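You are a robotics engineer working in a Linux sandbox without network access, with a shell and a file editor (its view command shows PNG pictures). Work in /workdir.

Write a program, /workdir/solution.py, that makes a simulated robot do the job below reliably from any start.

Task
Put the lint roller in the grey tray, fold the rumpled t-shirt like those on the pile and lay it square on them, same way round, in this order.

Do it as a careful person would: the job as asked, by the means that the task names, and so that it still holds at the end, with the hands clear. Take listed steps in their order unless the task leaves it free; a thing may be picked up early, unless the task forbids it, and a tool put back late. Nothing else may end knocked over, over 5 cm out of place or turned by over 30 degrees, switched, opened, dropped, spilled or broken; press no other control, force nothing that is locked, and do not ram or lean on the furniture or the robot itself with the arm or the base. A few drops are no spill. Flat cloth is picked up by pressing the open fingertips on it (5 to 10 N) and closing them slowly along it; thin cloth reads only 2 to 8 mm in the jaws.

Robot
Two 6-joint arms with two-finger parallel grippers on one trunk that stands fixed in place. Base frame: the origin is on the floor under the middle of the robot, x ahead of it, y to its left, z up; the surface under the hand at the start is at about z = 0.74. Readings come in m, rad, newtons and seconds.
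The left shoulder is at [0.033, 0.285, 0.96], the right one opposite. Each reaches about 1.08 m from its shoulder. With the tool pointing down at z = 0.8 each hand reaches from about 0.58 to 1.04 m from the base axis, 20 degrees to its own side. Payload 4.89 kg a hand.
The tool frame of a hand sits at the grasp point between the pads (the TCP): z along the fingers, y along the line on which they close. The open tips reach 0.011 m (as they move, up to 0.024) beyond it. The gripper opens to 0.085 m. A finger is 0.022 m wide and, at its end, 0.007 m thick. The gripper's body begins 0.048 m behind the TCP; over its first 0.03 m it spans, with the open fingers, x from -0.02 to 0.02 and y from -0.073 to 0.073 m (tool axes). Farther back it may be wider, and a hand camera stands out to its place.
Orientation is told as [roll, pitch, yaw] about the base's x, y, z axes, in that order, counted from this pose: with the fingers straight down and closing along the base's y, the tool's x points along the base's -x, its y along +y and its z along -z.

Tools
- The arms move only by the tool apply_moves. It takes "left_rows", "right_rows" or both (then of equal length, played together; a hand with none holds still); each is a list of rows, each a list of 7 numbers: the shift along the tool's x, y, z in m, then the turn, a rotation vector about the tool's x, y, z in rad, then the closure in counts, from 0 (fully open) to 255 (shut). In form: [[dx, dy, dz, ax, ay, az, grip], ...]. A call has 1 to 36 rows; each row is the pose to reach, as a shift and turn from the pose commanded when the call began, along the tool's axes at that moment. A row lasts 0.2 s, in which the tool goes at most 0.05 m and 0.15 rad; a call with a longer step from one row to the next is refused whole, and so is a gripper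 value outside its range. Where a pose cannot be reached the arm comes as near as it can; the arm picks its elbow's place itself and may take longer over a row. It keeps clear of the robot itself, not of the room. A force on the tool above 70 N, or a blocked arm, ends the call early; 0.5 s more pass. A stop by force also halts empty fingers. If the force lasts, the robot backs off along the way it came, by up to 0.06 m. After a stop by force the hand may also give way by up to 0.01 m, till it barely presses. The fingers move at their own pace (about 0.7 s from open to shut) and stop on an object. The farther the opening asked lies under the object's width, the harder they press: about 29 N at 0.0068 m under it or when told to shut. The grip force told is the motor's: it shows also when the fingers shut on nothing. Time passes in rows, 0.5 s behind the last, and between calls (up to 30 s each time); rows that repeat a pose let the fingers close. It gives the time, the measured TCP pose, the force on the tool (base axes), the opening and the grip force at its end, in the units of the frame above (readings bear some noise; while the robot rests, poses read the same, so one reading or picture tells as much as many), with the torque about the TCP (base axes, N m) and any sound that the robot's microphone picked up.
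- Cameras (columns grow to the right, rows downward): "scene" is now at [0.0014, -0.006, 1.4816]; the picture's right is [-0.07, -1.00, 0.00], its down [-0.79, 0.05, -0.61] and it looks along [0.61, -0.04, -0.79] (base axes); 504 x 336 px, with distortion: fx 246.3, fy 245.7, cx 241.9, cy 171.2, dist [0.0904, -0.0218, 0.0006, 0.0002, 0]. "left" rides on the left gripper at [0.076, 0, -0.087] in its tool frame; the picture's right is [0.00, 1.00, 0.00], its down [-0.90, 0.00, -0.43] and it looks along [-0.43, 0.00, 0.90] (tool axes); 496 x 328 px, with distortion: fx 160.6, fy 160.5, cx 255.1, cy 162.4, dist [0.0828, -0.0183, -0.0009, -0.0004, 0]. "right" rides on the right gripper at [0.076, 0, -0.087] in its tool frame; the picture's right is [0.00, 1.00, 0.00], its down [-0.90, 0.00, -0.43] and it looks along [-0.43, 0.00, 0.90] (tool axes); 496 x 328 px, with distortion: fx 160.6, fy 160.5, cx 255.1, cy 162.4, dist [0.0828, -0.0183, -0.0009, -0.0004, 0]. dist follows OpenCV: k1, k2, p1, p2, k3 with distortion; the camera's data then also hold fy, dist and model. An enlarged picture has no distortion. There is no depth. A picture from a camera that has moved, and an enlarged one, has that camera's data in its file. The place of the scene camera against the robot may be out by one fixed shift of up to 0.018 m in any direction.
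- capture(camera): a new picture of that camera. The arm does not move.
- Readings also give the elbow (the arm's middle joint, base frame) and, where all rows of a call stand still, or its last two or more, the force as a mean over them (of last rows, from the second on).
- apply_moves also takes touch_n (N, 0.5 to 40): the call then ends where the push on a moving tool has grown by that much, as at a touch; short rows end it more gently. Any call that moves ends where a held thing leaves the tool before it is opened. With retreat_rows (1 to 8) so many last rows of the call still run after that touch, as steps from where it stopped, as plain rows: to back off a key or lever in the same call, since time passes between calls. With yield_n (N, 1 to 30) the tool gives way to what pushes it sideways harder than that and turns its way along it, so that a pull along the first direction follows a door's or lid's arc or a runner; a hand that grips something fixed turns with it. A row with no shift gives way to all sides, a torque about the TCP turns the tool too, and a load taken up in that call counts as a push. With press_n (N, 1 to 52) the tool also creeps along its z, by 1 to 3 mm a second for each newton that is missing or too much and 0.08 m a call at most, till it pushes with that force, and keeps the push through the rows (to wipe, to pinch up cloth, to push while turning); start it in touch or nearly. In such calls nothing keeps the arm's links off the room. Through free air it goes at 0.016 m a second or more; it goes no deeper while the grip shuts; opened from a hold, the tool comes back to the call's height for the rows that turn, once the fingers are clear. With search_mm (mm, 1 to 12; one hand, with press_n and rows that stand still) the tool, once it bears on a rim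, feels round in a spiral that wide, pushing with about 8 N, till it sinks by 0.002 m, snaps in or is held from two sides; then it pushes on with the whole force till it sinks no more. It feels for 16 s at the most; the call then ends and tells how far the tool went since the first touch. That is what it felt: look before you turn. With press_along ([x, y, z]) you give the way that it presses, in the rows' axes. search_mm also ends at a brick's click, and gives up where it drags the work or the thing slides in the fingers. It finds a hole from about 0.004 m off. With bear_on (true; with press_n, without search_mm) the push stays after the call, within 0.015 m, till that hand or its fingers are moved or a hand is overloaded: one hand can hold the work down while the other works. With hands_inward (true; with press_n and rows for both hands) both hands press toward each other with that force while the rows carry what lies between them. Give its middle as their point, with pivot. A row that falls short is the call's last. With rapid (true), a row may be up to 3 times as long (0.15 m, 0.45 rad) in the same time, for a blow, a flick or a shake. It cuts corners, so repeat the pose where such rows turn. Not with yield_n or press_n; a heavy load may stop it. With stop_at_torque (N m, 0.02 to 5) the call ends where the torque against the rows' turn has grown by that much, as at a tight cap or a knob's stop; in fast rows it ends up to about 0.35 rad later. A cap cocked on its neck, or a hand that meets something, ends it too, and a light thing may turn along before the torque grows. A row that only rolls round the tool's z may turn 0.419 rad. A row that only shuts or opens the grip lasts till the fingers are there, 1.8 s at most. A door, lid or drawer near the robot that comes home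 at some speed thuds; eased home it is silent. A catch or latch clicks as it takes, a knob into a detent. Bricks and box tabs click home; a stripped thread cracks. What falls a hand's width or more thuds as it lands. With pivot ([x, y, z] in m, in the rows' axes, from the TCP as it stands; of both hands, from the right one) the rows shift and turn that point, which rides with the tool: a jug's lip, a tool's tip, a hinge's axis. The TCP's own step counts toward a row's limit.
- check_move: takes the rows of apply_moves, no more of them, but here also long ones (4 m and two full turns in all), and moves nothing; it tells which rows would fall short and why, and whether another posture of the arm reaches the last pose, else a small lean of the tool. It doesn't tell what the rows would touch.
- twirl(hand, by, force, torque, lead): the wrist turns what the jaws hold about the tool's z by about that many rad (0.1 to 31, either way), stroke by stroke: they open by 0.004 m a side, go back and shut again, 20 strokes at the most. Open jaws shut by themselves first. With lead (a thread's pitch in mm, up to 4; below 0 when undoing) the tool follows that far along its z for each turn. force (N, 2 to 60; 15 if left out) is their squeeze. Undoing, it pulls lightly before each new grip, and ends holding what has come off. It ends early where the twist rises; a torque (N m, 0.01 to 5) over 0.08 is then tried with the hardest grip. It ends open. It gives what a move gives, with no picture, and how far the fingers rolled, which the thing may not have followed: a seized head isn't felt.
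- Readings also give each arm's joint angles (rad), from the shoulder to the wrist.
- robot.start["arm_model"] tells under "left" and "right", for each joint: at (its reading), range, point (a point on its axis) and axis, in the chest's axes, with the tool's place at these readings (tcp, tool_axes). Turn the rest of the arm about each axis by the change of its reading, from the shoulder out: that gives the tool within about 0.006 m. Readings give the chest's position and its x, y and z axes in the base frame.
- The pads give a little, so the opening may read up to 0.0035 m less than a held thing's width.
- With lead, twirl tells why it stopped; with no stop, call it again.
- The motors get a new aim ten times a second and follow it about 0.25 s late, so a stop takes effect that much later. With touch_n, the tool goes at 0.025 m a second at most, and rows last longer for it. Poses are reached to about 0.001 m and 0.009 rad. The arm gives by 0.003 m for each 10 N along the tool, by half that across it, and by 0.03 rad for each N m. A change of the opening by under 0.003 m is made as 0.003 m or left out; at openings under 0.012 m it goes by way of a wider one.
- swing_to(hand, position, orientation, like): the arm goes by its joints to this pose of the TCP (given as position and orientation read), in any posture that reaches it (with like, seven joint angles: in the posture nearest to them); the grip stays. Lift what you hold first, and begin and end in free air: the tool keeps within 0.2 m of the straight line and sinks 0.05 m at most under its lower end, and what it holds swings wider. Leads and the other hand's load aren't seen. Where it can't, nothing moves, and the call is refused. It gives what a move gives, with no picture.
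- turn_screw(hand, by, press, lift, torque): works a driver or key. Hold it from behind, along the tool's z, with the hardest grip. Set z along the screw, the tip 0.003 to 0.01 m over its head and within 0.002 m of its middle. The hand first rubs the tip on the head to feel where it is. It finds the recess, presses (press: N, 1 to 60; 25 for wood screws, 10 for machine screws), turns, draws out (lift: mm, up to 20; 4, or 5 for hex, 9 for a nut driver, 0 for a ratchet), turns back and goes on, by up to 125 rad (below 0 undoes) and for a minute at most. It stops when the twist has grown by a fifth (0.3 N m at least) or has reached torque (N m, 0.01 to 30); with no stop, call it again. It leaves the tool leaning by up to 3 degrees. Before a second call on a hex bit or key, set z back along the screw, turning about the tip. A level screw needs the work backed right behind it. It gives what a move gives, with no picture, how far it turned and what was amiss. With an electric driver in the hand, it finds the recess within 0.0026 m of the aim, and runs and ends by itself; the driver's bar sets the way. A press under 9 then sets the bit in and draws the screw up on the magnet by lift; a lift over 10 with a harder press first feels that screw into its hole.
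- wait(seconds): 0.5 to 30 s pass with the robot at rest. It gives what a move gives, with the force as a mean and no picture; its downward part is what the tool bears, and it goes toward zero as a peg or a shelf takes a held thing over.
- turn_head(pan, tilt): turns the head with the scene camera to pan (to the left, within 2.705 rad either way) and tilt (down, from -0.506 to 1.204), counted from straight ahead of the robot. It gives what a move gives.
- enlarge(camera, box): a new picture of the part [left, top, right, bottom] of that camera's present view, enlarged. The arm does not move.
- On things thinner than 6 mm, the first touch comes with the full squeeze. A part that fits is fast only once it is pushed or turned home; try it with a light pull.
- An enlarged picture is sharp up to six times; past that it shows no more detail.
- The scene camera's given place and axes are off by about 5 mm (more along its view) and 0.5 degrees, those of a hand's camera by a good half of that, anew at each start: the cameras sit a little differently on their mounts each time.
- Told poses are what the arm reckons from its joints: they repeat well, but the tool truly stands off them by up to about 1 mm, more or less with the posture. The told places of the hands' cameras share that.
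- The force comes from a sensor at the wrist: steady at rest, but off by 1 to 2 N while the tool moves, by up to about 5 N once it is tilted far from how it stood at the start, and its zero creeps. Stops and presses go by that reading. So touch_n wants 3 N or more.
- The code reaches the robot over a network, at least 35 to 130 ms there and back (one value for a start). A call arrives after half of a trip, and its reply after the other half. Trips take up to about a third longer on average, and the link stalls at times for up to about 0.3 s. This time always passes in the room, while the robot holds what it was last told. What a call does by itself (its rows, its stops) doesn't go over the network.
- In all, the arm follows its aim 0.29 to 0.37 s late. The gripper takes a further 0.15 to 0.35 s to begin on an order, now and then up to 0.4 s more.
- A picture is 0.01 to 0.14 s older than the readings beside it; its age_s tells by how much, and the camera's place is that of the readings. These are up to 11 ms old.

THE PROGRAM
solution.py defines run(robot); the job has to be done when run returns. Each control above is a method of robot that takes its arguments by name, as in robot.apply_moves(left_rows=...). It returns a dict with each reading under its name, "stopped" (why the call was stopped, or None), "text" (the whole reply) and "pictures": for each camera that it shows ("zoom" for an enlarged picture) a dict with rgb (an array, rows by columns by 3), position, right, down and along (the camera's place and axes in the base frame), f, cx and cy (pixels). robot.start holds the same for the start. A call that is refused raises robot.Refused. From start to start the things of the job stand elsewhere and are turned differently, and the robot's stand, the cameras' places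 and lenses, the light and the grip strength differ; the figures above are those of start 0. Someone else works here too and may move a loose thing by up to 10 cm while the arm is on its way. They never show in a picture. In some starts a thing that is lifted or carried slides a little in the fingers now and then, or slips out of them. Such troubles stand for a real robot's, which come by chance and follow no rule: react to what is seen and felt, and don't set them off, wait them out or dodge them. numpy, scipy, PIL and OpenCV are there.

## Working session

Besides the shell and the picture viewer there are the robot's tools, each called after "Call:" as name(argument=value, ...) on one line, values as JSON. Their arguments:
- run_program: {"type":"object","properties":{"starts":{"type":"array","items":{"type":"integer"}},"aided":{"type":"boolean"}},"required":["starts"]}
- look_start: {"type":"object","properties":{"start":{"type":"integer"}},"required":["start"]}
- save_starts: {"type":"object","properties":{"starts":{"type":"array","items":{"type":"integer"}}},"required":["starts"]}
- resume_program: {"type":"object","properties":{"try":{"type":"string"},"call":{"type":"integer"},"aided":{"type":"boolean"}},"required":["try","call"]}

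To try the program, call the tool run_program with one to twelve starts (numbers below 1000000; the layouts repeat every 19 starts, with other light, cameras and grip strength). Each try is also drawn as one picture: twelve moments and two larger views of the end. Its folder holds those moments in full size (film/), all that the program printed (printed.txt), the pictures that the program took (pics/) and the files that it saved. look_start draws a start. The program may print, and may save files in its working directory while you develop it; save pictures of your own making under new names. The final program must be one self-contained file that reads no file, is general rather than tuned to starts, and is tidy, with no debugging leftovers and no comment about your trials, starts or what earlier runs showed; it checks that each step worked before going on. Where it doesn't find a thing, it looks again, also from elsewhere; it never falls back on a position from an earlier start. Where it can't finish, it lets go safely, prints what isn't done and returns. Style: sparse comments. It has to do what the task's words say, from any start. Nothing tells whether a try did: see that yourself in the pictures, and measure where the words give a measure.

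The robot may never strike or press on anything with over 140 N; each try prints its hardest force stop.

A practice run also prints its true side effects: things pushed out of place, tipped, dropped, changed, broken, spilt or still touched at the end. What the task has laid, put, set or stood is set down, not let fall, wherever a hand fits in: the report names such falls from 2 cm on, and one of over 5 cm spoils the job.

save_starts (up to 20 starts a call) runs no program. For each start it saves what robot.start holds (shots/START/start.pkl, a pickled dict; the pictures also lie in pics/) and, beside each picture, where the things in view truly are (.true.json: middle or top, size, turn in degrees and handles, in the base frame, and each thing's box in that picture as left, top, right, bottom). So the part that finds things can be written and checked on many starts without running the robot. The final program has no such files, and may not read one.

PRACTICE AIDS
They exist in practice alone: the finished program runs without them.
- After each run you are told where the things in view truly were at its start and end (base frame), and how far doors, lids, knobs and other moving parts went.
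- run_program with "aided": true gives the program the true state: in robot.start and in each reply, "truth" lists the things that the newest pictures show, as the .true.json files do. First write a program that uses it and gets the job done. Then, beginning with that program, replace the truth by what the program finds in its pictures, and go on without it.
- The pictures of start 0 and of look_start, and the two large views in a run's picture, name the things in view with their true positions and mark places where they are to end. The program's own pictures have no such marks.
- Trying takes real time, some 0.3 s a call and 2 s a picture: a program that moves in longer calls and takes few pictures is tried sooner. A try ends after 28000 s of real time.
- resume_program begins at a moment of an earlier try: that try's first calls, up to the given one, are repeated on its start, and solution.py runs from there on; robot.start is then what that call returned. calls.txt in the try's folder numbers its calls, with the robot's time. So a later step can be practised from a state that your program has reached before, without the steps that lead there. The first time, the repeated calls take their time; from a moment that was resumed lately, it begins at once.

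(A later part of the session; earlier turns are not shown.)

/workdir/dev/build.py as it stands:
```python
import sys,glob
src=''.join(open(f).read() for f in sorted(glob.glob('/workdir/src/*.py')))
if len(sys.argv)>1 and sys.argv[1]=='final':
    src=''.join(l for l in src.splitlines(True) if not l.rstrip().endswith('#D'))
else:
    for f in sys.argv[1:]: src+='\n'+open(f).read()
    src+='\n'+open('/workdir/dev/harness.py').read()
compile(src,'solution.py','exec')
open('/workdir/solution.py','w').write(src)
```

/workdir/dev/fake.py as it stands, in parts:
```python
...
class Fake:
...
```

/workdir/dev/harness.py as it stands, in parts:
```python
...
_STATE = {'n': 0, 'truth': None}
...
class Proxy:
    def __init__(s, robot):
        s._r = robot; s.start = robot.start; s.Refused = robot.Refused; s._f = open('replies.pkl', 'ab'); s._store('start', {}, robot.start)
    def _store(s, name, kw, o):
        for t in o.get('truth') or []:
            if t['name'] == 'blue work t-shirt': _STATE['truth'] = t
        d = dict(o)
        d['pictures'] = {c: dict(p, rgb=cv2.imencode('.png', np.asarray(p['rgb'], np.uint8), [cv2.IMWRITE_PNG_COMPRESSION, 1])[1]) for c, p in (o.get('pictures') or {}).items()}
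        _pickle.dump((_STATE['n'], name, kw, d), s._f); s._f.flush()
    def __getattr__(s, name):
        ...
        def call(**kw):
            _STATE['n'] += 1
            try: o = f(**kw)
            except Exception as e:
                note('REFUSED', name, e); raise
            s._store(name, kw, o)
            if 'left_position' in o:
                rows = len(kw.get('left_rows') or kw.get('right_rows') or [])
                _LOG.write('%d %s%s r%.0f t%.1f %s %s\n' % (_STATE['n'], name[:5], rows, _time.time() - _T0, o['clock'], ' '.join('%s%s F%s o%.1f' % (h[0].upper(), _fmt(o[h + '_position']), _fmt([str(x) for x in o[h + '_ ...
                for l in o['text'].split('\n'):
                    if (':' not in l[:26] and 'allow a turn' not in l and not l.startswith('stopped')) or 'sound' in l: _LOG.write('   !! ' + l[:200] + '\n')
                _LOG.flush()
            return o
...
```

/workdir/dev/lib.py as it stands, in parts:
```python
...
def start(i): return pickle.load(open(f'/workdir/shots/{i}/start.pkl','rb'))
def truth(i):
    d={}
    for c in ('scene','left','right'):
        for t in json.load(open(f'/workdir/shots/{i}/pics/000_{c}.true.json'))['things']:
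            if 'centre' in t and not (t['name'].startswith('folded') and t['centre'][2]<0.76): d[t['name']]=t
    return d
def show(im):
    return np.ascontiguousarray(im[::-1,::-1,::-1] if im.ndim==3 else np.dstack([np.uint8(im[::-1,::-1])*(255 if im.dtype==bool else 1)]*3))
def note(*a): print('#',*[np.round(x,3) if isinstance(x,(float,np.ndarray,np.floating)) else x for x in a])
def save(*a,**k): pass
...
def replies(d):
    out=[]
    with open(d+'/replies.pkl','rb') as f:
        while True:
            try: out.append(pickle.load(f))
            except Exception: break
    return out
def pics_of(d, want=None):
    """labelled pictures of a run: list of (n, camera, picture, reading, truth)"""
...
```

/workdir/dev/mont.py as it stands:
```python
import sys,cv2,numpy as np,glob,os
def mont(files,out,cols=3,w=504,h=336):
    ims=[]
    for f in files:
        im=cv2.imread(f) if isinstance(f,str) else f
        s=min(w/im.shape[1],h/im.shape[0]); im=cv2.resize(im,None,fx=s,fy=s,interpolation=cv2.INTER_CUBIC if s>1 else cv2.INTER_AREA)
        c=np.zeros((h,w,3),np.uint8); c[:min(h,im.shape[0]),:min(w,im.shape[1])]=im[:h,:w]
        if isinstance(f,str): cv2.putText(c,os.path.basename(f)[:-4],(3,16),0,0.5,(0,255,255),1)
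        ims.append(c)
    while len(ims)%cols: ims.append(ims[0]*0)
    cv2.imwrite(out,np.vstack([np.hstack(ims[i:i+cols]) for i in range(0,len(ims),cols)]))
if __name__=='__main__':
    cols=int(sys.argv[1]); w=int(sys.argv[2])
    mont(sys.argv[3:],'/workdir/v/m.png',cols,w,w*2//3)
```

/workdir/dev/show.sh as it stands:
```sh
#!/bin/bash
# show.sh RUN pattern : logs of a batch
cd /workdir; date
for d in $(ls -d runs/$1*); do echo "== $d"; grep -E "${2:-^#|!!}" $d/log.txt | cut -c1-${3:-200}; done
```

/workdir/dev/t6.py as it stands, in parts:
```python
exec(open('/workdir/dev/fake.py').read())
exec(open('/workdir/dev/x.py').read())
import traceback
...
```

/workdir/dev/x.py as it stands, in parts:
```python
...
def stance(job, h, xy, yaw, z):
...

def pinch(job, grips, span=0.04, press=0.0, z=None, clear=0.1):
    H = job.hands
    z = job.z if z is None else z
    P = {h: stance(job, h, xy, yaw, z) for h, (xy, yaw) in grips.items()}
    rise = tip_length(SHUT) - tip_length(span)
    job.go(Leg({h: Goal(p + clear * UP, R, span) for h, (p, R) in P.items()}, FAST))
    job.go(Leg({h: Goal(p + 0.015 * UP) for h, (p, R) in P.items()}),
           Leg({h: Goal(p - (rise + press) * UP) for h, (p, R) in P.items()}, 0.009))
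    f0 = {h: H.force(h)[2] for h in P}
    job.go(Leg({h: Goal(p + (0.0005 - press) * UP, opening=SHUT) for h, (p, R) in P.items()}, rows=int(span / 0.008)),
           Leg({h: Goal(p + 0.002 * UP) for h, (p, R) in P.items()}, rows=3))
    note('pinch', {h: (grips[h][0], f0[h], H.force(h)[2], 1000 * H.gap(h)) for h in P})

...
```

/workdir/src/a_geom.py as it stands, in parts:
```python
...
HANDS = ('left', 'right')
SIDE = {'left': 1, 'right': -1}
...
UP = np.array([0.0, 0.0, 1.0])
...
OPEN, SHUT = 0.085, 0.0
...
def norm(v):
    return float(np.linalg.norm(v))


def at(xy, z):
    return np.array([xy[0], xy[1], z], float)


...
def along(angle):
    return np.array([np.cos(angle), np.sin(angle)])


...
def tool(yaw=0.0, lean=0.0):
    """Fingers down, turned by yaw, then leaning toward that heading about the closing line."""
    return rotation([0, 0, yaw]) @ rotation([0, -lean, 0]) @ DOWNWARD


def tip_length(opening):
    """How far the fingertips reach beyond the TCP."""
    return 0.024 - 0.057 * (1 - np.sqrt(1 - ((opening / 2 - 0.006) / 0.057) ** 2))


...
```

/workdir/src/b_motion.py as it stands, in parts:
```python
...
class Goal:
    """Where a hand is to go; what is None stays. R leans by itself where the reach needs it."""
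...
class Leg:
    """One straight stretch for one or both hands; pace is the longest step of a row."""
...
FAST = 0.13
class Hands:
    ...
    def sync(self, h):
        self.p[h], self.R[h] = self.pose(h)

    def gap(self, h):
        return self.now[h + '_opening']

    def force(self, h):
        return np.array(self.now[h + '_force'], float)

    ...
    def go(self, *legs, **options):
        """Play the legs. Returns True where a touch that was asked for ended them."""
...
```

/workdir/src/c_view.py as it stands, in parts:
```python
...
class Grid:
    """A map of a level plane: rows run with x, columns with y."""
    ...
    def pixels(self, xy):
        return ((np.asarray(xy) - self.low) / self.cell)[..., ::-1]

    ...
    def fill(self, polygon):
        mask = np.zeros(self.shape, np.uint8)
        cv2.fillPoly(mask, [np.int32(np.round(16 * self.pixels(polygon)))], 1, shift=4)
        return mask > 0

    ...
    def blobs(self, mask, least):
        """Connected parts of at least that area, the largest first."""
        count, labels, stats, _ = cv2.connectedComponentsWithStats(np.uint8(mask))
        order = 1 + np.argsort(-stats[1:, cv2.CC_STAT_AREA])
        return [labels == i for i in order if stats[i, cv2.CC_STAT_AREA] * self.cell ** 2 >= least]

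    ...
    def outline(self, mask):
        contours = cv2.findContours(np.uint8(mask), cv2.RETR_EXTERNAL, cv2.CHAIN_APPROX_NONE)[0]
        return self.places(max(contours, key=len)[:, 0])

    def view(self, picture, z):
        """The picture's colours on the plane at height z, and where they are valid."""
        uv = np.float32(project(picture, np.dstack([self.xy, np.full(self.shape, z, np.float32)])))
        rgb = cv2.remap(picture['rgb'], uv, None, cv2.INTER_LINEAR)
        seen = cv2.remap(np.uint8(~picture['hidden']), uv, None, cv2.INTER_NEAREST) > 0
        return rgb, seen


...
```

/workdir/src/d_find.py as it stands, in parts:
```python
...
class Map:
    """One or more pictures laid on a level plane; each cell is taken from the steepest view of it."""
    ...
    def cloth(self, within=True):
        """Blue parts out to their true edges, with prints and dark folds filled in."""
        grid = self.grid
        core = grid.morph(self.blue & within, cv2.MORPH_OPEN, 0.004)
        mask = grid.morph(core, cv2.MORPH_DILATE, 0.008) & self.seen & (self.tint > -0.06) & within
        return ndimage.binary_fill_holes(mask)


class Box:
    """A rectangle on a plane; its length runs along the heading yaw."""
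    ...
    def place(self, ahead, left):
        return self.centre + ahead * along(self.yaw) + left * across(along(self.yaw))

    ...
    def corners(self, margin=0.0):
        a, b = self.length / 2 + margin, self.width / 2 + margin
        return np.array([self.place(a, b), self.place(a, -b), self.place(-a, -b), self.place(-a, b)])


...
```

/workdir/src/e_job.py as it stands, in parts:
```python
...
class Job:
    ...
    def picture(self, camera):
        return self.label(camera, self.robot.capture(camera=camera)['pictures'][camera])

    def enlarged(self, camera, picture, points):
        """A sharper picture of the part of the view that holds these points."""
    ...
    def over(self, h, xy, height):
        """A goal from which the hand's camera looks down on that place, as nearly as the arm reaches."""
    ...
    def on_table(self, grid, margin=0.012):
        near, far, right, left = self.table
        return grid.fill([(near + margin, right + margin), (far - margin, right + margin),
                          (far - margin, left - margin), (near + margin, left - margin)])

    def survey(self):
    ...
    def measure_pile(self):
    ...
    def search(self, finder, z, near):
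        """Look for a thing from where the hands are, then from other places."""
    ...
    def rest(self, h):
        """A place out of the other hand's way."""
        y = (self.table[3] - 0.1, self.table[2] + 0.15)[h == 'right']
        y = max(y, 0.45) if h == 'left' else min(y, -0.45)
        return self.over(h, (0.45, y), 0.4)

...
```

View /workdir/v/m.png

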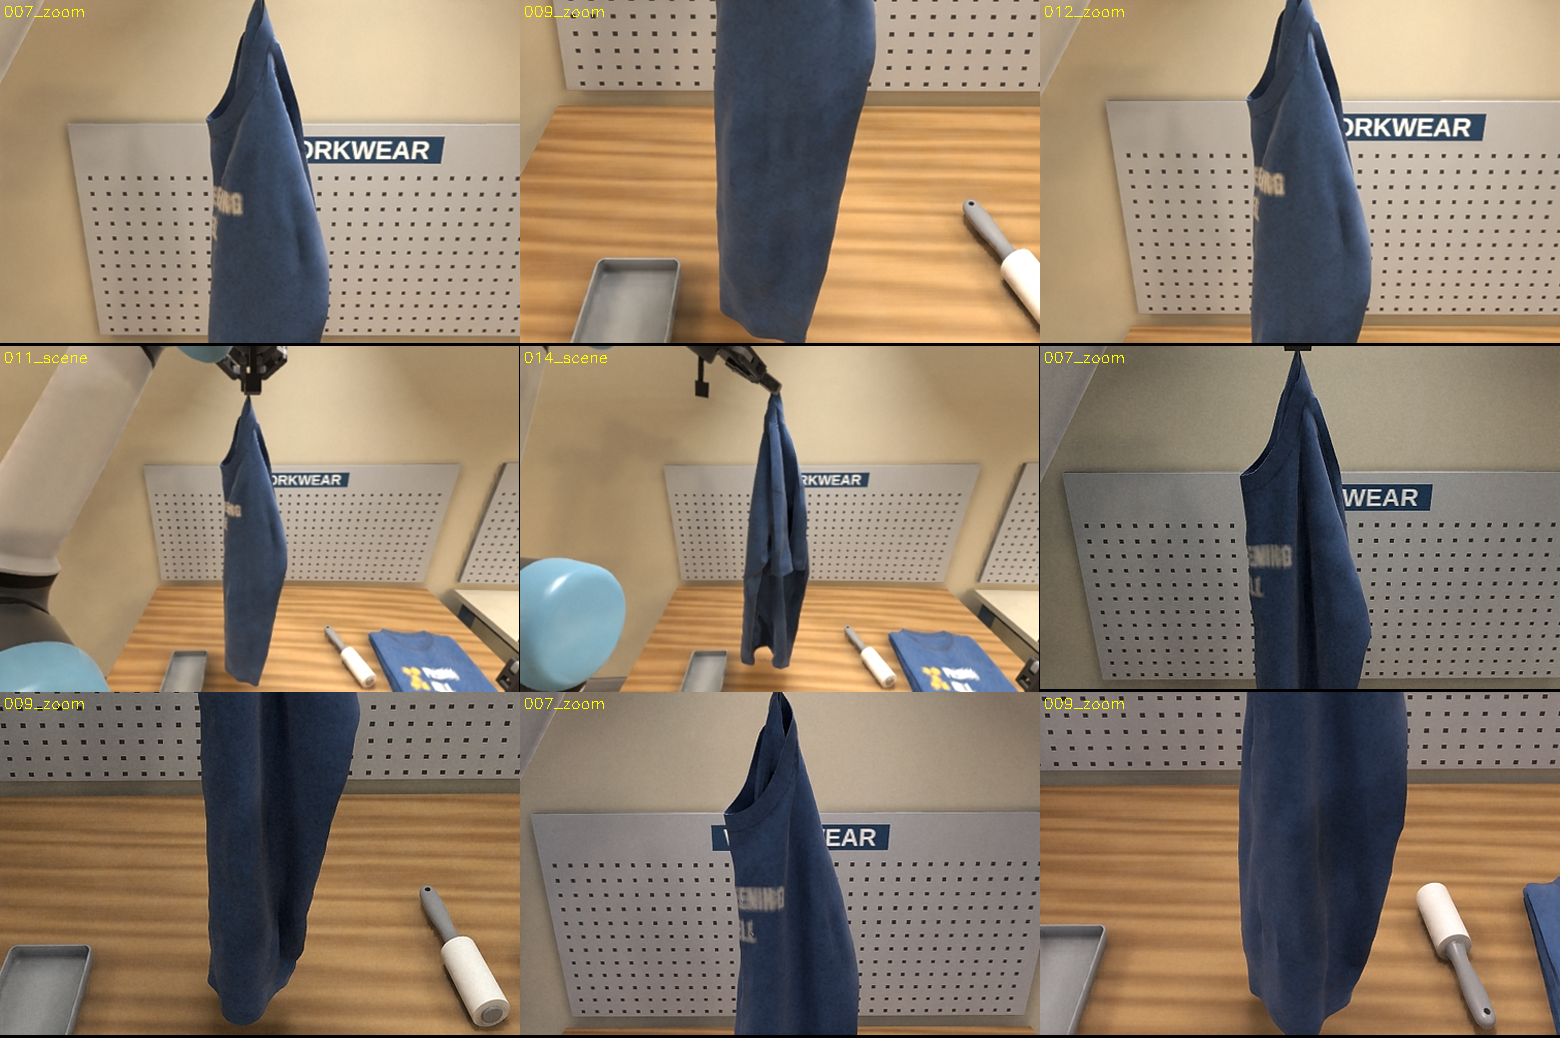

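```bash
cd /workdir && python3 - <<'E'
s=open('dev/harness.py').read()
s=s.replace("""        s._r = robot; s.start = robot.start; s.Refused = robot.Refused; s._f = open('replies.pkl', 'ab'); s._store('start', {}, robot.start)
""","""        s._r = robot; s.start = robot.start; s.Refused = robot.Refused; s._f = open('replies.pkl', 'ab'); s._old = []
        if robot.start['clock'] > 0:
            import glob, os, re
            number = re.search(r'start(\\d+)', os.getcwd()).group(1)
            for d in sorted(glob.glob('/workdir/runs/%s_start%s' % (globals().get('RESUME', '*'), number))):
                if os.path.abspath(d) == os.getcwd(): continue
                old = []
                with open(d + '/replies.pkl', 'rb') as f:
                    while True:
                        try: old.append(_pickle.load(f))
                        except Exception: break
                hit = [i for i, r in enumerate(old) if abs(r[3].get('clock', -1) - robot.start['clock']) < 0.051]
                if hit: s._old = old[:hit[-1] + 1]; break
            note('resumed', d, len(s._old) - 1, robot.start['clock'])
            s.start = s._replayed()
        else: s._store('start', {}, robot.start)
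    def _replayed(s):
        r = s._old.pop(0); _pickle.dump(r, s._f); s._f.flush(); _STATE['n'] = r[0]; o = dict(r[3])
        for t in o.get('truth') or []:
            if t['name'] == 'blue work t-shirt': _STATE['truth'] = t
        o['pictures'] = {c: dict(p, rgb=cv2.imdecode(p['rgb'], 1)) for c, p in o['pictures'].items()}
        return o
    def skip(s, hands):
        while s._old:
            o = s._replayed()
            if 'left_position' in o: hands.now = o
        for h in HANDS:
            hands.sync(h); hands.wanted[h] = hands.R[h]; hands.opening[h] = hands.gap(h) if hands.gap(h) > 0.015 else SHUT
""")
s=s.replace("""            _STATE['n'] += 1
            try: o = f(**kw)""","""            if s._old:
                if s._old[0][1] != name: raise RuntimeError('replay differs at %d: %s for %s' % (s._old[0][0], name, s._old[0][1]))
                return s._replayed()
            _STATE['n'] += 1
            try: o = f(**kw)""")
open('dev/harness.py','w').write(s)
E
tail -5 runs/006_start0/calls.txt | cut -c1-200; head -3 runs/006_start0/calls.txt | cut -c1-200
cat > dev/t7.py <<'E'
exec(open('/workdir/dev/lib.py').read())
P=[p for p in pics_of('runs/006_start0',want=(65,66,67)) if p[0]>0]
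g=Grid((0.3,-0.5),(1.1,0.4),0.001)
top=Map(g,[p[2] for p in P],0.744)
m=g.blobs(top.cloth(g.xy[...,1]>-0.445),0.05)[0]
o=g.outline(m); ap=cv2.approxPolyDP(np.float32(o),0.005,True)[:,0]
print(np.round(ap,3).tolist())
im=top.rgb.copy(); cv2.polylines(im,[np.int32(g.pixels(ap))],True,(255,0,0),1)
for x in np.arange(.3,1.1,.1):
    for y in np.arange(-.5,.4,.1): cv2.circle(im,tuple(np.int32(g.pixels((x,y)))),2,(255,255,255),-1)
cv2.imwrite('v/m.png',show(im))
E
python3 dev/t7.py
```

```text
63 130.3 s apply_moves
64 131.9 s apply_moves
65 132.0 s capture
66 132.1 s capture
67 132.2 s capture
1 1.4 s apply_moves
2 1.5 s capture
3 1.6 s capture
[[0.4090000092983246, -0.2619999945163727], [0.4580000042915344, -0.3140000104904175], [0.5789999961853027, -0.3880000114440918], [0.597000002861023, -0.40799999237060547], [0.6650000214576721, -0.4009999930858612], [0.7120000123977661, -0.41200000047683716], [0.7459999918937683, -0.4320000112056732], [0.7839999794960022, -0.41499999165534973], [0.8460000157356262, -0.40299999713897705], [0.9430000185966492, -0.3529999852180481], [0.9779999852180481, -0.35100001096725464], [1.003999948501587, -0.3319999873638153], [0.9829999804496765, -0.28299999237060547], [0.9660000205039978, -0.20800000429153442], [0.9490000009536743, -0.1889999955892563], [0.9549999833106995, 0.1550000011920929], [0.9470000267028809, 0.18299999833106995], [0.9240000247955322, 0.19599999487400055], [0.906000018119812, 0.2240000069141388], [0.8899999856948853, 0.2329999953508377], [0.5799999833106995, 0.24799999594688416], [0.5690000057220459, 0.257999986410141], [0.5320000052452087, 0.25999999046325684], [0.5299999713897705, 0.19599999487400055], [0.46700000762939453, -0.11100000143051147], [0.45100000500679016, -0.11100000143051147], [0.45100000500679016, -0.0989999994635582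], [0.42800000309944153, -0.09099999815225601], [0.4009999930858612, -0.11699999868869781], [0.3869999945163727, -0.1469999998807907], [0.3869999945163727, -0.20399999618530273]]
```

View /workdir/v/m.png

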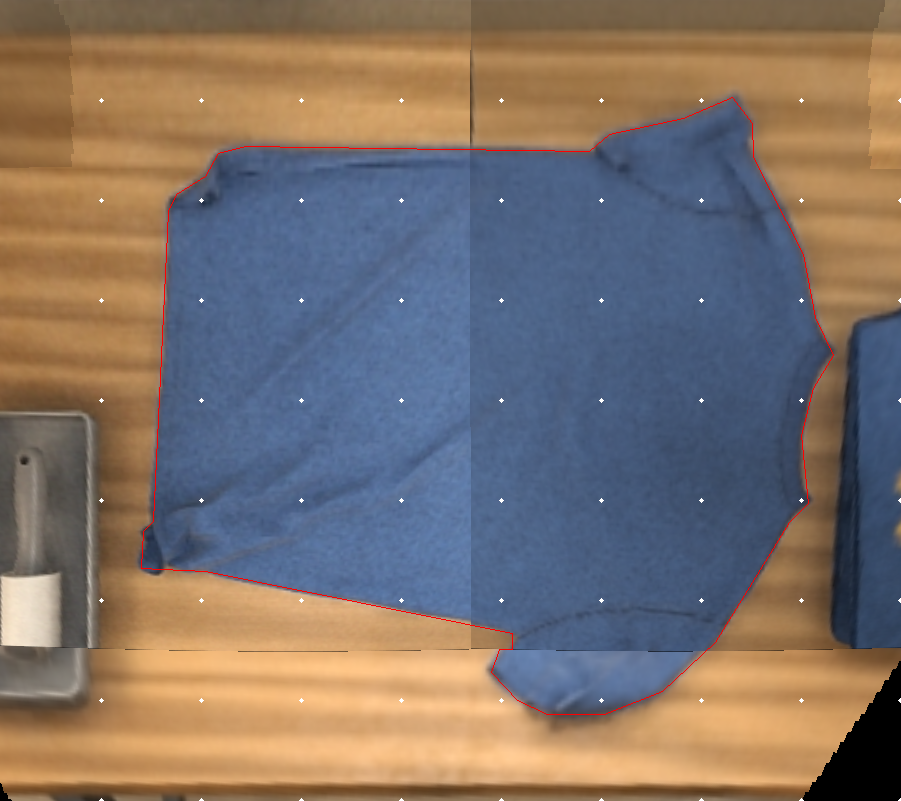

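```bash
cd /workdir && python3 - <<'E'
s=open('dev/x.py').read()
s=s[:s.index('def pinch(')]
s+='''
NUMBER = int(re.search(r'runs/(\\d+)', os.getcwd()).group(1)) if 'runs/' in os.getcwd() else 0
def pinch(job, grips, span=0.06, press=0.0, z=None, clear=0.08, grip=SHUT):
    H = job.hands
    z = job.z if z is None else z
    P = {h: stance(job, h, np.array(xy), yaw, z) for h, (xy, yaw) in grips.items()}
    rise = tip_length(SHUT) - tip_length(span)
    job.go(Leg({h: Goal(p + clear * UP, R, span) for h, (p, R) in P.items()}, FAST))
    job.go(Leg({h: Goal(p + 0.015 * UP) for h, (p, R) in P.items()}),
           Leg({h: Goal(p - (rise + press) * UP) for h, (p, R) in P.items()}, 0.009))
    f0 = {h: H.force(h)[2] for h in P}
    steps = np.linspace(span, grip, 2 + int(span / 0.01))[1:]
    job.go(*[Leg({h: Goal(p + (tip_length(o) - tip_length(SHUT) - press + 0.0012 * (o < 0.012)) * UP, opening=o) for h, (p, R) in P.items()}) for o in steps])
    note('pinch', {h: (grips[h][0], f0[h], H.force(h)[2], 1000 * H.gap(h)) for h in P})
    return P

def gaps(job, name):
    note(name, {h: (1000 * job.hands.gap(h), job.hands.now[h + '_finger_force'], job.hands.force(h)) for h in HANDS})

def look(job, cams=HANDS, name='top', z=0.004):
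    pics = [job.picture(c) for c in cams]
    top = Map(job.grid, pics, job.z + z)
    save(name, top.rgb)
    t = true_shirt()
    if t: note('truth', t['own_corners'], t['neck'], t['lies_open'], t['top_z'])
    return top

def close_up(job, h, xy, half, name, z=0.75):
    pic = job.picture(h)
    sharp = job.enlarged(h, pic, [at(np.array(xy) + np.array(half) * s, z) for s in ((1, 1), (1, -1), (-1, 1), (-1, -1))])
    g = Grid(np.array(xy) - half, np.array(xy) + half, 0.001)
    save(name, g.view(sharp, z)[0])
'''
open('dev/x.py','w').write(s)
E
cat > dev/e5.py <<'E'
RESUME = '006'
def run(robot):
    job = Job(robot); H = job.hands
    job.survey(); job.measure_pile(); robot.skip(H)
    V = NUMBER % 4; note('variant', V)
    z = job.z; low = z + 0.0245
    g1, g2 = [(0, 0), (0.005, 0.009), (0.0035, 0.005), (0.007, 0.012)][V]
    yaw = {'left': -np.pi / 2, 'right': np.pi / 2} if V < 2 else {'left': 0.0, 'right': 0.0}
    a, b = np.array([0.873, 0.205]), np.array([0.815, -0.38]); d = norm(a - b); ym = -0.07
    pinch(job, {'left': (a, yaw['left']), 'right': (b, yaw['right'])}, grip=g1)
    d -= 0.005 if V < 2 else 0.045
    def both(x, h, **k): return Leg({s: Goal((x, ym + SIDE[s] * d / 2, h), tool(yaw[s])) for s in HANDS}, **k)
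    xf = 0.55
    job.go(Leg(left=Goal(at(a, z + 0.1)), right=Goal(at(b, z + 0.1)), pace=0.03)); gaps(job, 'lifted')
    job.go(both(xf + 0.2, low + 0.48), Leg(left=Goal(), rows=2)); gaps(job, 'hanging')
    job.picture('scene'); t = true_shirt(); note('hang', t['own_corners'], t['neck'])
    job.go(both(xf - 0.02, low + 0.26, pace=0.035)); job.picture('scene')
    job.go(both(xf + 0.25, low + 0.03, pace=0.035), both(xf + 0.27, low + 0.006, pace=0.02)); gaps(job, 'laid'); job.picture('scene')
    if V < 2:
        job.go(Leg({s: Goal(H.p[s] + (0.012, 0, 0.002), opening=0.03) for s in HANDS}, rows=3), Leg({s: Goal(H.p[s] + (0.06, 0, 0.004)) for s in HANDS}, 0.02))
    else:
        job.go(Leg({s: Goal(H.p[s] - 0.004 * UP) for s in HANDS}), Leg({s: Goal(H.p[s] - 0.007 * UP, opening=0.06) for s in HANDS}, rows=5))
    job.go(Leg({s: Goal(H.p[s] + 0.1 * UP) for s in HANDS}))
    job.go(Leg({s: job.over(s, (xf + 0.12, ym + SIDE[s] * 0.17), 0.36) for s in HANDS}, FAST))
    top = look(job, HANDS, 'strip')
    for s in HANDS: close_up(job, s, (xf + 0.14, ym + SIDE[s] * 0.18), (0.2, 0.22), 'strip_' + s)
    grid = job.grid
    mask = top.cloth(job.on_table(grid) & (abs(grid.xy[..., 1] - ym + 0.02) < 0.04))
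    xs = grid.xy[mask][:, 0]; x0, x1 = xs.min(), xs.max(); note('strip', x0, x1)
    ym -= 0.0; pile = job.pile; pz = job.pile_z + 0.0245
    if V == 2:
        job.go(Leg(left=job.rest('left'), pace=FAST))
        c = np.array([(x0 + x1) / 2, ym])
        pinch(job, {'right': (c, 0.0)}, span=0.08, grip=g2, press=-0.002)
        job.go(Leg(right=Goal(at(c, low + 0.43)))); gaps(job, 'hanging'); job.picture('scene')
        R = tool(np.pi / 2)
        job.go(Leg(right=Goal(at(pile.place(0.2, 0), pz + 0.36), R)), Leg(right=Goal(), rows=2)); job.picture('scene')
        job.go(Leg(right=Goal(at(pile.place(-0.14, 0), pz + 0.03)), pace=0.035), Leg(right=Goal(at(pile.place(-0.16, 0), pz + 0.012)), pace=0.02))
        job.go(Leg(right=Goal(H.p['right'] + (-0.012, 0, 0.002), opening=0.03), rows=3), Leg(right=Goal(H.p['right'] + (-0.06, 0, 0.004)), pace=0.02), Leg(right=Goal(H.p['right'] + (-0.06, 0, 0.15))))
    else:
        a, b = np.array([x1 - 0.02, ym]), np.array([x0 + 0.02, ym]); w = norm(a - b)
        pinch(job, {'left': (a, np.pi * 0), 'right': (b, 0.0)}, grip=g2, press=-0.002)
        job.go(Leg(left=Goal(at(a, low + 0.38)), right=Goal(at(b, low + 0.38)))); gaps(job, 'hanging'); job.picture('scene')
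        c = (a + b) / 2
        target = pile if V < 2 else Box((0.62, -0.2), 0.35, 0.28, 0.0)
        if V == 3: pz = low
        def pair(c, ang, h, **k): return Leg({s: Goal(at(c + SIDE[s] * w / 2 * along(ang), h), tool(ang - (0 if s == 'left' else 0))) for s in HANDS}, **k)
        job.go(*[pair(c + u * (np.array([0.65, -0.25]) - c), u * np.pi / 2, pz + 0.38) for u in (0.25, 0.5, 0.75, 1.0)]); gaps(job, 'turned'); job.picture('scene')
        ang = target.yaw + np.pi / 2
        job.go(pair(target.place(0.1 if V < 2 else 0.19, 0.01), ang, pz + 0.34), Leg(left=Goal(), rows=2)); job.picture('scene')
        job.go(pair(target.place(-0.14, 0), ang, pz + 0.04, pace=0.035), pair(target.place(-0.16, 0), ang, pz + 0.018, pace=0.02)); gaps(job, 'laid')
        job.go(Leg({s: Goal(H.p[s] + (-0.012, 0, 0.002), opening=0.035) for s in HANDS}, rows=3), Leg({s: Goal(H.p[s] + (-0.06, 0, 0.004)) for s in HANDS}, 0.02), Leg({s: Goal(H.p[s] + (-0.06, 0, 0.15)) for s in HANDS}))
        pile = target
    job.go(Leg(left=job.rest('left'), right=job.over('right', pile.centre, 0.42), pace=FAST))
    look(job, ['right'], 'end', 0.05); close_up(job, 'right', pile.centre, (0.25, 0.22), 'package', pz)
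    if V == 3:
        pile = job.pile; R = tool(pile.yaw + np.pi / 2)
        q = pile.place(0, -0.14 - 0.04)
        job.go(Leg(right=Goal(at(q, z + 0.15), R, OPEN), pace=FAST), Leg(right=Goal(at(q, z + 0.016))))
        job.go(Leg(right=Goal(at(pile.place(0, -0.08), z + 0.016)), pace=0.01), touch_n=25); gaps(job, 'pushed')
        job.go(Leg(right=Goal(H.p['right'] + (0, -0.02, 0.0))), Leg(right=job.over('right', pile.centre, 0.42)))
        job.picture('right')
E
cat > dev/t8.py <<'E'
exec(open('/workdir/dev/fake.py').read())
exec(open('/workdir/dev/x.py').read()); exec(open('/workdir/dev/e5.py').read())
import traceback
g=Grid((0,-1.4),(1.6,1.4),0.003); tx,ty=.535,.2
def scene(s):
    im=np.full(g.shape+(3,),90,np.uint8)
    im[g.fill(Box((tx+.16,ty-.4),.75,1.3,0).corners())]=(190,150,95)
    im[g.fill(Box((tx,ty),.3,.12,0).corners())]=(150,150,150)
    im[g.fill(Box((.617,-.577),.34,.28,0).corners())]=(60,80,110)
    im[g.fill(Box((.69,-.07),.28,.2,0).corners())]=(60,80,110)
    return g,im
true_shirt=lambda: truth(0)['blue work t-shirt']
Fake.skip=lambda s,h: None
def gaps(*a): pass
for NUMBER in range(4):
    f=Fake(start(0),scene)
    try: run(f)
    except Exception: traceback.print_exc(limit=-3)
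    print('clock',f.clock,f.calls)
E
python3 dev/t8.py 2>&1 | cut -c1-170 | grep -v "^# " ; python3 dev/build.py dev/x.py dev/e5.py
```

```text
Traceback (most recent call last):
  File "<string>", line 50, in run
  File "/workdir/src/b_motion.py", line 84, in go
    rows, wanted = self.plan(legs)
                   ~~~~~~~~~^^^^^^
  File "/workdir/src/b_motion.py", line 69, in plan
    raise Trouble(f'the {h} hand cannot reach {np.round(p, 2)}')
Trouble: the left hand cannot reach [ 0.71 -0.44  1.14]
Traceback (most recent call last):
  File "<string>", line 50, in run
  File "/workdir/src/b_motion.py", line 84, in go
    rows, wanted = self.plan(legs)
                   ~~~~~~~~~^^^^^^
  File "/workdir/src/b_motion.py", line 69, in plan
    raise Trouble(f'the {h} hand cannot reach {np.round(p, 2)}')
Trouble: the left hand cannot reach [ 0.71 -0.44  1.14]
clock 40.5 21
clock 40.5 21
clock 50.10000000000001 25
clock 57.20000000000002 28
```

```bash
cd /workdir && python3 - <<'E'
s=open('dev/e5.py').read()
s=s.replace("target = pile if V < 2 else Box((0.62, -0.2), 0.35, 0.28, 0.0)","target = Box((0.62, -0.2), 0.35, 0.28, 0.0)")
s=s.replace("if V == 3: pz = low","pz = low - 0.006").replace("target.place(0.1 if V < 2 else 0.19, 0.01)","target.place(0.19, 0.0)")
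open('dev/e5.py','w').write(s)
E
python3 dev/t8.py 2>&1 | cut -c1-170 | grep -v "^# " ; python3 dev/build.py dev/x.py dev/e5.py
```

```text
clock 50.10000000000001 25
clock 50.10000000000001 25
clock 50.10000000000001 25
clock 57.20000000000002 28
```

Call:
resume_program(try="006_start0", call=67, aided=true)

```text
start 0: the program ran to its end; ended at 132 s after 0 calls; force stops 0; side effects: ww tray was pushed out of place; picture: runs/007_start0/film.png
truly, at the start (base frame, m): lint roller middle [0.689, -0.331, 0.766], turned -161.0 degrees; grey tray top [0.535, 0.2, 0.744], turned 0.0 degrees; blue work t-shirt middle [0.496, -0.105, 0.781], its own corners (two of the hem, then the upper outer ends) [[0.36, -0.061, 0.742], [0.496, -0.086, 0.741], [0.41, -0.182, 0.743], [0.426, -0.026, 0.741]], the middle of its top edge [0.636, -0.114, 0.749], 13% lying open; grey tray middle [0.535, 0.2, 0.755], turned 0.0 degrees; folded blue t-shirt middle [0.617, -0.577, 0.769], turned -92.0 degrees; folded blue t-shirt middle [0.634, -0.576, 0.749], turned -95.0 degrees
truly, at the end (base frame, m): lint roller middle [0.539, 0.358, 0.77], turned -180.0 degrees; grey tray top [0.535, 0.361, 0.744], turned 0.0 degrees; blue work t-shirt middle [0.708, -0.105, 0.745], its own corners (two of the hem, then the upper outer ends) [[0.532, 0.259, 0.757], [0.892, 0.178, 0.771], [0.976, -0.338, 0.761], [0.394, -0.187, 0.741]], the middle of its top edge [0.677, -0.4, 0.742], 88% lying open
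```

Call:
resume_program(try="006_start0", call=67, aided=true)

```text
start 0: the program ran to its end; ended at 132 s after 0 calls; force stops 0; side effects: ww tray was pushed out of place; picture: runs/008_start0/film.png
truly, at the start (base frame, m): lint roller middle [0.689, -0.331, 0.766], turned -161.0 degrees; grey tray top [0.535, 0.2, 0.744], turned 0.0 degrees; blue work t-shirt middle [0.496, -0.105, 0.781], its own corners (two of the hem, then the upper outer ends) [[0.36, -0.061, 0.742], [0.496, -0.086, 0.741], [0.41, -0.182, 0.743], [0.426, -0.026, 0.741]], the middle of its top edge [0.636, -0.114, 0.749], 13% lying open; grey tray middle [0.535, 0.2, 0.755], turned 0.0 degrees; folded blue t-shirt middle [0.617, -0.577, 0.769], turned -92.0 degrees; folded blue t-shirt middle [0.634, -0.576, 0.749], turned -95.0 degrees
truly, at the end (base frame, m): lint roller middle [0.539, 0.358, 0.77], turned -180.0 degrees; grey tray top [0.535, 0.361, 0.744], turned 0.0 degrees; blue work t-shirt middle [0.708, -0.105, 0.745], its own corners (two of the hem, then the upper outer ends) [[0.532, 0.259, 0.757], [0.892, 0.178, 0.771], [0.976, -0.338, 0.761], [0.394, -0.187, 0.741]], the middle of its top edge [0.677, -0.4, 0.742], 88% lying open
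```

```bash
cd /workdir; ls -l --time-style=full-iso runs/00[78]*/solution.py runs/00[78]*/log.txt; dev/show.sh "00[78]"
```

```text
-rw-r--r-- 1 agent agent   481 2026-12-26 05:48:22.046701859 +0000 runs/007_start0/log.txt
-rw-r--r-- 1 agent agent 44398 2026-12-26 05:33:07.210228800 +0000 runs/007_start0/solution.py
-rw-r--r-- 1 agent agent   481 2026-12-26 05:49:31.958705201 +0000 runs/008_start0/log.txt
-rw-r--r-- 1 agent agent 44398 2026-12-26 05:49:28.963727415 +0000 runs/008_start0/solution.py
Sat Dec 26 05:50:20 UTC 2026
== runs/007_start0
# resumed /workdir/runs/006_start0 -1 132.2
# CRASH Traceback (most recent call last):
# end real 913.7 cpu 1.019
== runs/008_start0
# resumed /workdir/runs/006_start0 -1 132.2
# CRASH Traceback (most recent call last):
# end real 1.945 cpu 0.445
```

```bash
cd /workdir && cat runs/008_start0/calls.txt | tail -3; python3 - <<'E'
s=open('dev/harness.py').read()
s=s.replace("""hit = [i for i, r in enumerate(old) if abs(r[3].get('clock', -1) - robot.start['clock']) < 0.051]""",
"""hit = [int(l.split()[0]) for l in open(d + '/calls.txt') if l[:1].isdigit() and abs(float(l.split()[1]) - robot.start['clock']) < 0.051]""")
open('dev/harness.py','w').write(s)
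E
python3 dev/build.py dev/x.py dev/e5.py; mkdir -p /tmp/t/runs/009_start0 && cd /tmp/t/runs/009_start0 && python3 - <<'E'
import types
exec(open('/workdir/solution.py').read())
class R:
    start={'clock':132.2}; Refused=KeyError
    def apply_moves(s,**k): raise SystemExit('live call')
    capture=enlarge=apply_moves
run(R())
E
cat log.txt | cut -c1-150
```

```text
65 132.0 s capture
66 132.1 s capture
67 132.2 s capture
# resumed /workdir/runs/006_start0 67 132.2
# felt left 0.740 0.300
# felt right 0.779 0.300
# pile [0.607 -0.581] 0.336 0.272 -1.933 0.779 True
# variant 1
live call
```

Call:
resume_program(try="006_start0", call=67, aided=true)

```text
start 0: the program ran to its end; ended at 181 s after 34 calls; force stops 0; side effects: ww tray was pushed out of place; picture: runs/009_start0/film.png
truly, at the start (base frame, m): lint roller middle [0.689, -0.331, 0.766], turned -161.0 degrees; grey tray top [0.535, 0.2, 0.744], turned 0.0 degrees; blue work t-shirt middle [0.496, -0.105, 0.781], its own corners (two of the hem, then the upper outer ends) [[0.36, -0.061, 0.742], [0.496, -0.086, 0.741], [0.41, -0.182, 0.743], [0.426, -0.026, 0.741]], the middle of its top edge [0.636, -0.114, 0.749], 13% lying open; grey tray middle [0.535, 0.2, 0.755], turned 0.0 degrees; folded blue t-shirt middle [0.617, -0.577, 0.769], turned -92.0 degrees; folded blue t-shirt middle [0.634, -0.576, 0.749], turned -95.0 degrees
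truly, at the end (base frame, m): lint roller middle [0.539, 0.358, 0.77], turned -180.0 degrees; grey tray top [0.535, 0.361, 0.744], turned 0.0 degrees; blue work t-shirt middle [0.594, -0.205, 0.752], its own corners (two of the hem, then the upper outer ends) [[0.737, -0.302, 0.752], [0.718, -0.115, 0.748], [0.702, -0.228, 0.75], [0.695, -0.208, 0.745]], the middle of its top edge [0.766, -0.221, 0.742], 29% lying open; grey tray middle [0.535, 0.361, 0.755], turned 0.0 degrees
```

```bash
cd /workdir && dev/show.sh "009" . 190; ls runs/009_start0
```

```text
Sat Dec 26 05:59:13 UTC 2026
== runs/009_start0
# resumed /workdir/runs/006_start0 67 132.2
# felt left 0.740 0.300
# felt right 0.779 0.300
# pile [0.607 -0.581] 0.336 0.272 -1.933 0.779 True
# variant 1
68 apply6 r5 t134.6 L[0.871 0.205 0.842] F[-0.3 0.1 -0.1] o60.4 R[0.811 -0.380 0.843] F[0.5 0.3 0.5] o60.4 
69 apply5 r13 t136.3 L[0.871 0.205 0.762] F[1.1 -0.1 8.4] o61.6 R[0.811 -0.380 0.761] F[1.5 -0.3 6.9] o60.8 
70 apply7 r43 t139.8 L[0.870 0.205 0.768] F[-1.9 0.1 7.6] o4.8 R[0.811 -0.380 0.766] F[1.5 0.1 4.4] o4.8 
# pinch {left:[[0.873 0.205] 8.400 7.600 4.800], right:[[0.815 -0.380] 6.900 4.400 4.800]}
71 apply3 r57 t141.1 L[0.869 0.205 0.839] F[-0.3 0.2 -0.1] o4.0 R[0.811 -0.380 0.839] F[-0.2 0.4 0.1] o4.8 
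# lifted {left:[4.000 6.600 [-0.300 0.200 -0.100]], right:[4.800 10.5 [-0.200 0.400 0.100]]}
72 apply12 r86 t144.3 L[0.751 0.221 1.244] F[-0.5 -0.1 -0.8] o4.0 R[0.750 -0.361 1.244] F[0.5 0.6 0.3] o4.8 
# hanging {left:[4.000 5.900 [-0.500 -0.100 -0.800]], right:[4.800 10.000 [0.500 0.600 0.300]]}
# hang [[0.753 0.247 0.851] [0.766 0.183 1.221] [0.770 -0.306 1.015] [0.747 -0.289 0.758]] [0.742 -0.397 1.122]
74 apply9 r110 t147.0 L[0.529 0.221 1.027] F[0.0 -0.1 -0.3] o4.0 R[0.529 -0.362 1.027] F[0.6 1.0 0.4] o4.8 
76 apply13 r147 t150.5 L[0.819 0.221 0.771] F[-1.6 0.0 4.0] o4.0 R[0.820 -0.360 0.772] F[-0.4 0.8 2.2] o4.8 
# laid {left:[4.000 6.300 [-1.600 0.000 4.000]], right:[4.800 11.2 [-0.400 0.800 2.200]]}
78 apply6 r172 t152.6 L[0.879 0.221 0.774] F[-0.5 -0.1 0.3] o30.0 R[0.880 -0.360 0.776] F[-0.7 0.5 0.4] o30.0 
79 apply3 r183 t153.9 L[0.879 0.221 0.873] F[0.4 -0.2 -0.5] o30.0 R[0.880 -0.360 0.876] F[0.2 0.2 0.6] o30.0 
80 apply6 r185 t155.9 L[0.669 0.100 1.099] F[-0.7 0.2 0.0] o85.2 R[0.669 -0.240 1.101] F[-0.5 0.4 -0.2] o85.2 
# truth [[0.691 0.253 0.742] [0.841 0.184 0.743] [0.620 -0.303 0.745] [0.772 -0.278 0.741]] [0.736 -0.399 0.742] 0.470 0.779
# strip 0.583 0.811
87 apply3 r191 t158.1 L[0.789 -0.070 0.842] F[-0.3 0.0 -0.2] o60.4 R[0.603 -0.070 0.844] F[0.5 -0.1 0.7] o60.4 
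88 apply4 r200 t159.7 L[0.789 -0.070 0.762] F[-1.6 1.1 6.8] o60.8 R[0.603 -0.069 0.763] F[0.6 0.1 5.7] o60.8 
89 apply7 r260 t163.7 L[0.789 -0.070 0.768] F[0.8 0.5 5.8] o8.0 R[0.603 -0.070 0.769] F[1.3 -1.2 4.3] o8.8 
# pinch {left:[[0.791 -0.070] 6.800 5.800 8.000], right:[[0.603 -0.070] 5.700 4.300 8.800]}
90 apply8 r292 t166.1 L[0.790 -0.071 1.142] F[-1.4 -0.1 0.0] o7.6 R[0.602 -0.070 1.145] F[-0.3 -0.5 -0.8] o8.0 
# hanging {left:[7.600 6.600 [-1.400 -0.100 0.000]], right:[8.000 4.900 [-0.300 -0.500 -0.800]]}
92 apply12 r327 t169.4 L[0.650 -0.156 1.139] F[-0.9 0.1 0.0] o7.6 R[0.649 -0.344 1.139] F[0.4 0.8 0.2] o7.6 
# turned {left:[7.600 5.400 [-0.900 0.100 0.000]], right:[7.600 3.300 [0.400 0.800 0.200]]}
94 apply6 r349 t171.5 L[0.810 -0.106 1.099] F[-1.0 -0.2 0.2] o7.6 R[0.809 -0.293 1.099] F[-0.4 0.4 -0.7] o7.6 
96 apply16 r404 t175.6 L[0.460 -0.107 0.779] F[0.9 -0.2 1.5] o7.6 R[0.461 -0.294 0.778] F[1.4 0.0 3.9] o8.4 
# laid {left:[7.600 5.900 [0.900 -0.200 1.500]], right:[8.400 5.000 [1.400 0.000 3.900]]}
97 apply10 r433 t178.4 L[0.400 -0.106 0.927] F[-0.2 0.1 -0.1] o34.8 R[0.400 -0.294 0.926] F[0.4 -0.2 -0.7] o34.8 
98 apply6 r435 t180.4 L[0.451 0.450 1.140] F[-0.4 0.0 -0.1] o85.2 R[0.619 -0.199 1.160] F[-0.3 -0.1 0.4] o85.2 
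# truth [[0.737 -0.302 0.752] [0.718 -0.115 0.748] [0.702 -0.228 0.750] [0.695 -0.208 0.745]] [0.766 -0.221 0.742] 0.290 0.778
# end real 438 cpu 1.652
calls.txt
d003_survey.png
d010_pile.png
d082_strip.png
d084_strip_left.png
d086_strip_right.png
d099_end.png
d101_package.png
film
film.png
log.txt
pics
printed.txt
replies.pkl
solution.py
```

View /workdir/runs/009_start0/film.png

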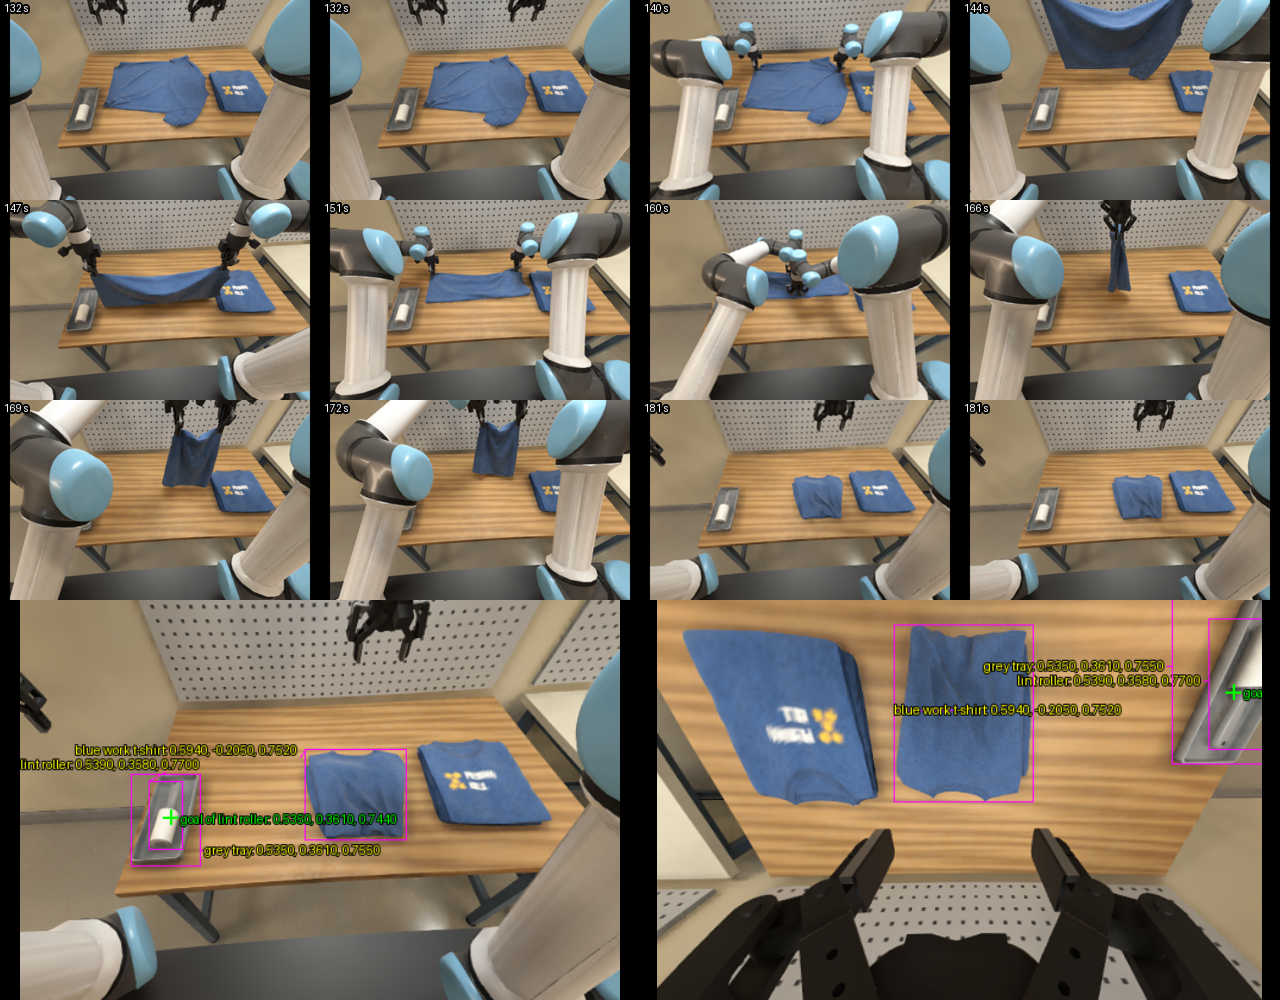

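```bash
cd /workdir && python3 dev/mont.py 3 520 runs/009_start0/d08[46]* runs/009_start0/d101* $(ls runs/009_start0/pics/*scene.png | tail -6)
```

```text
(no output)
```

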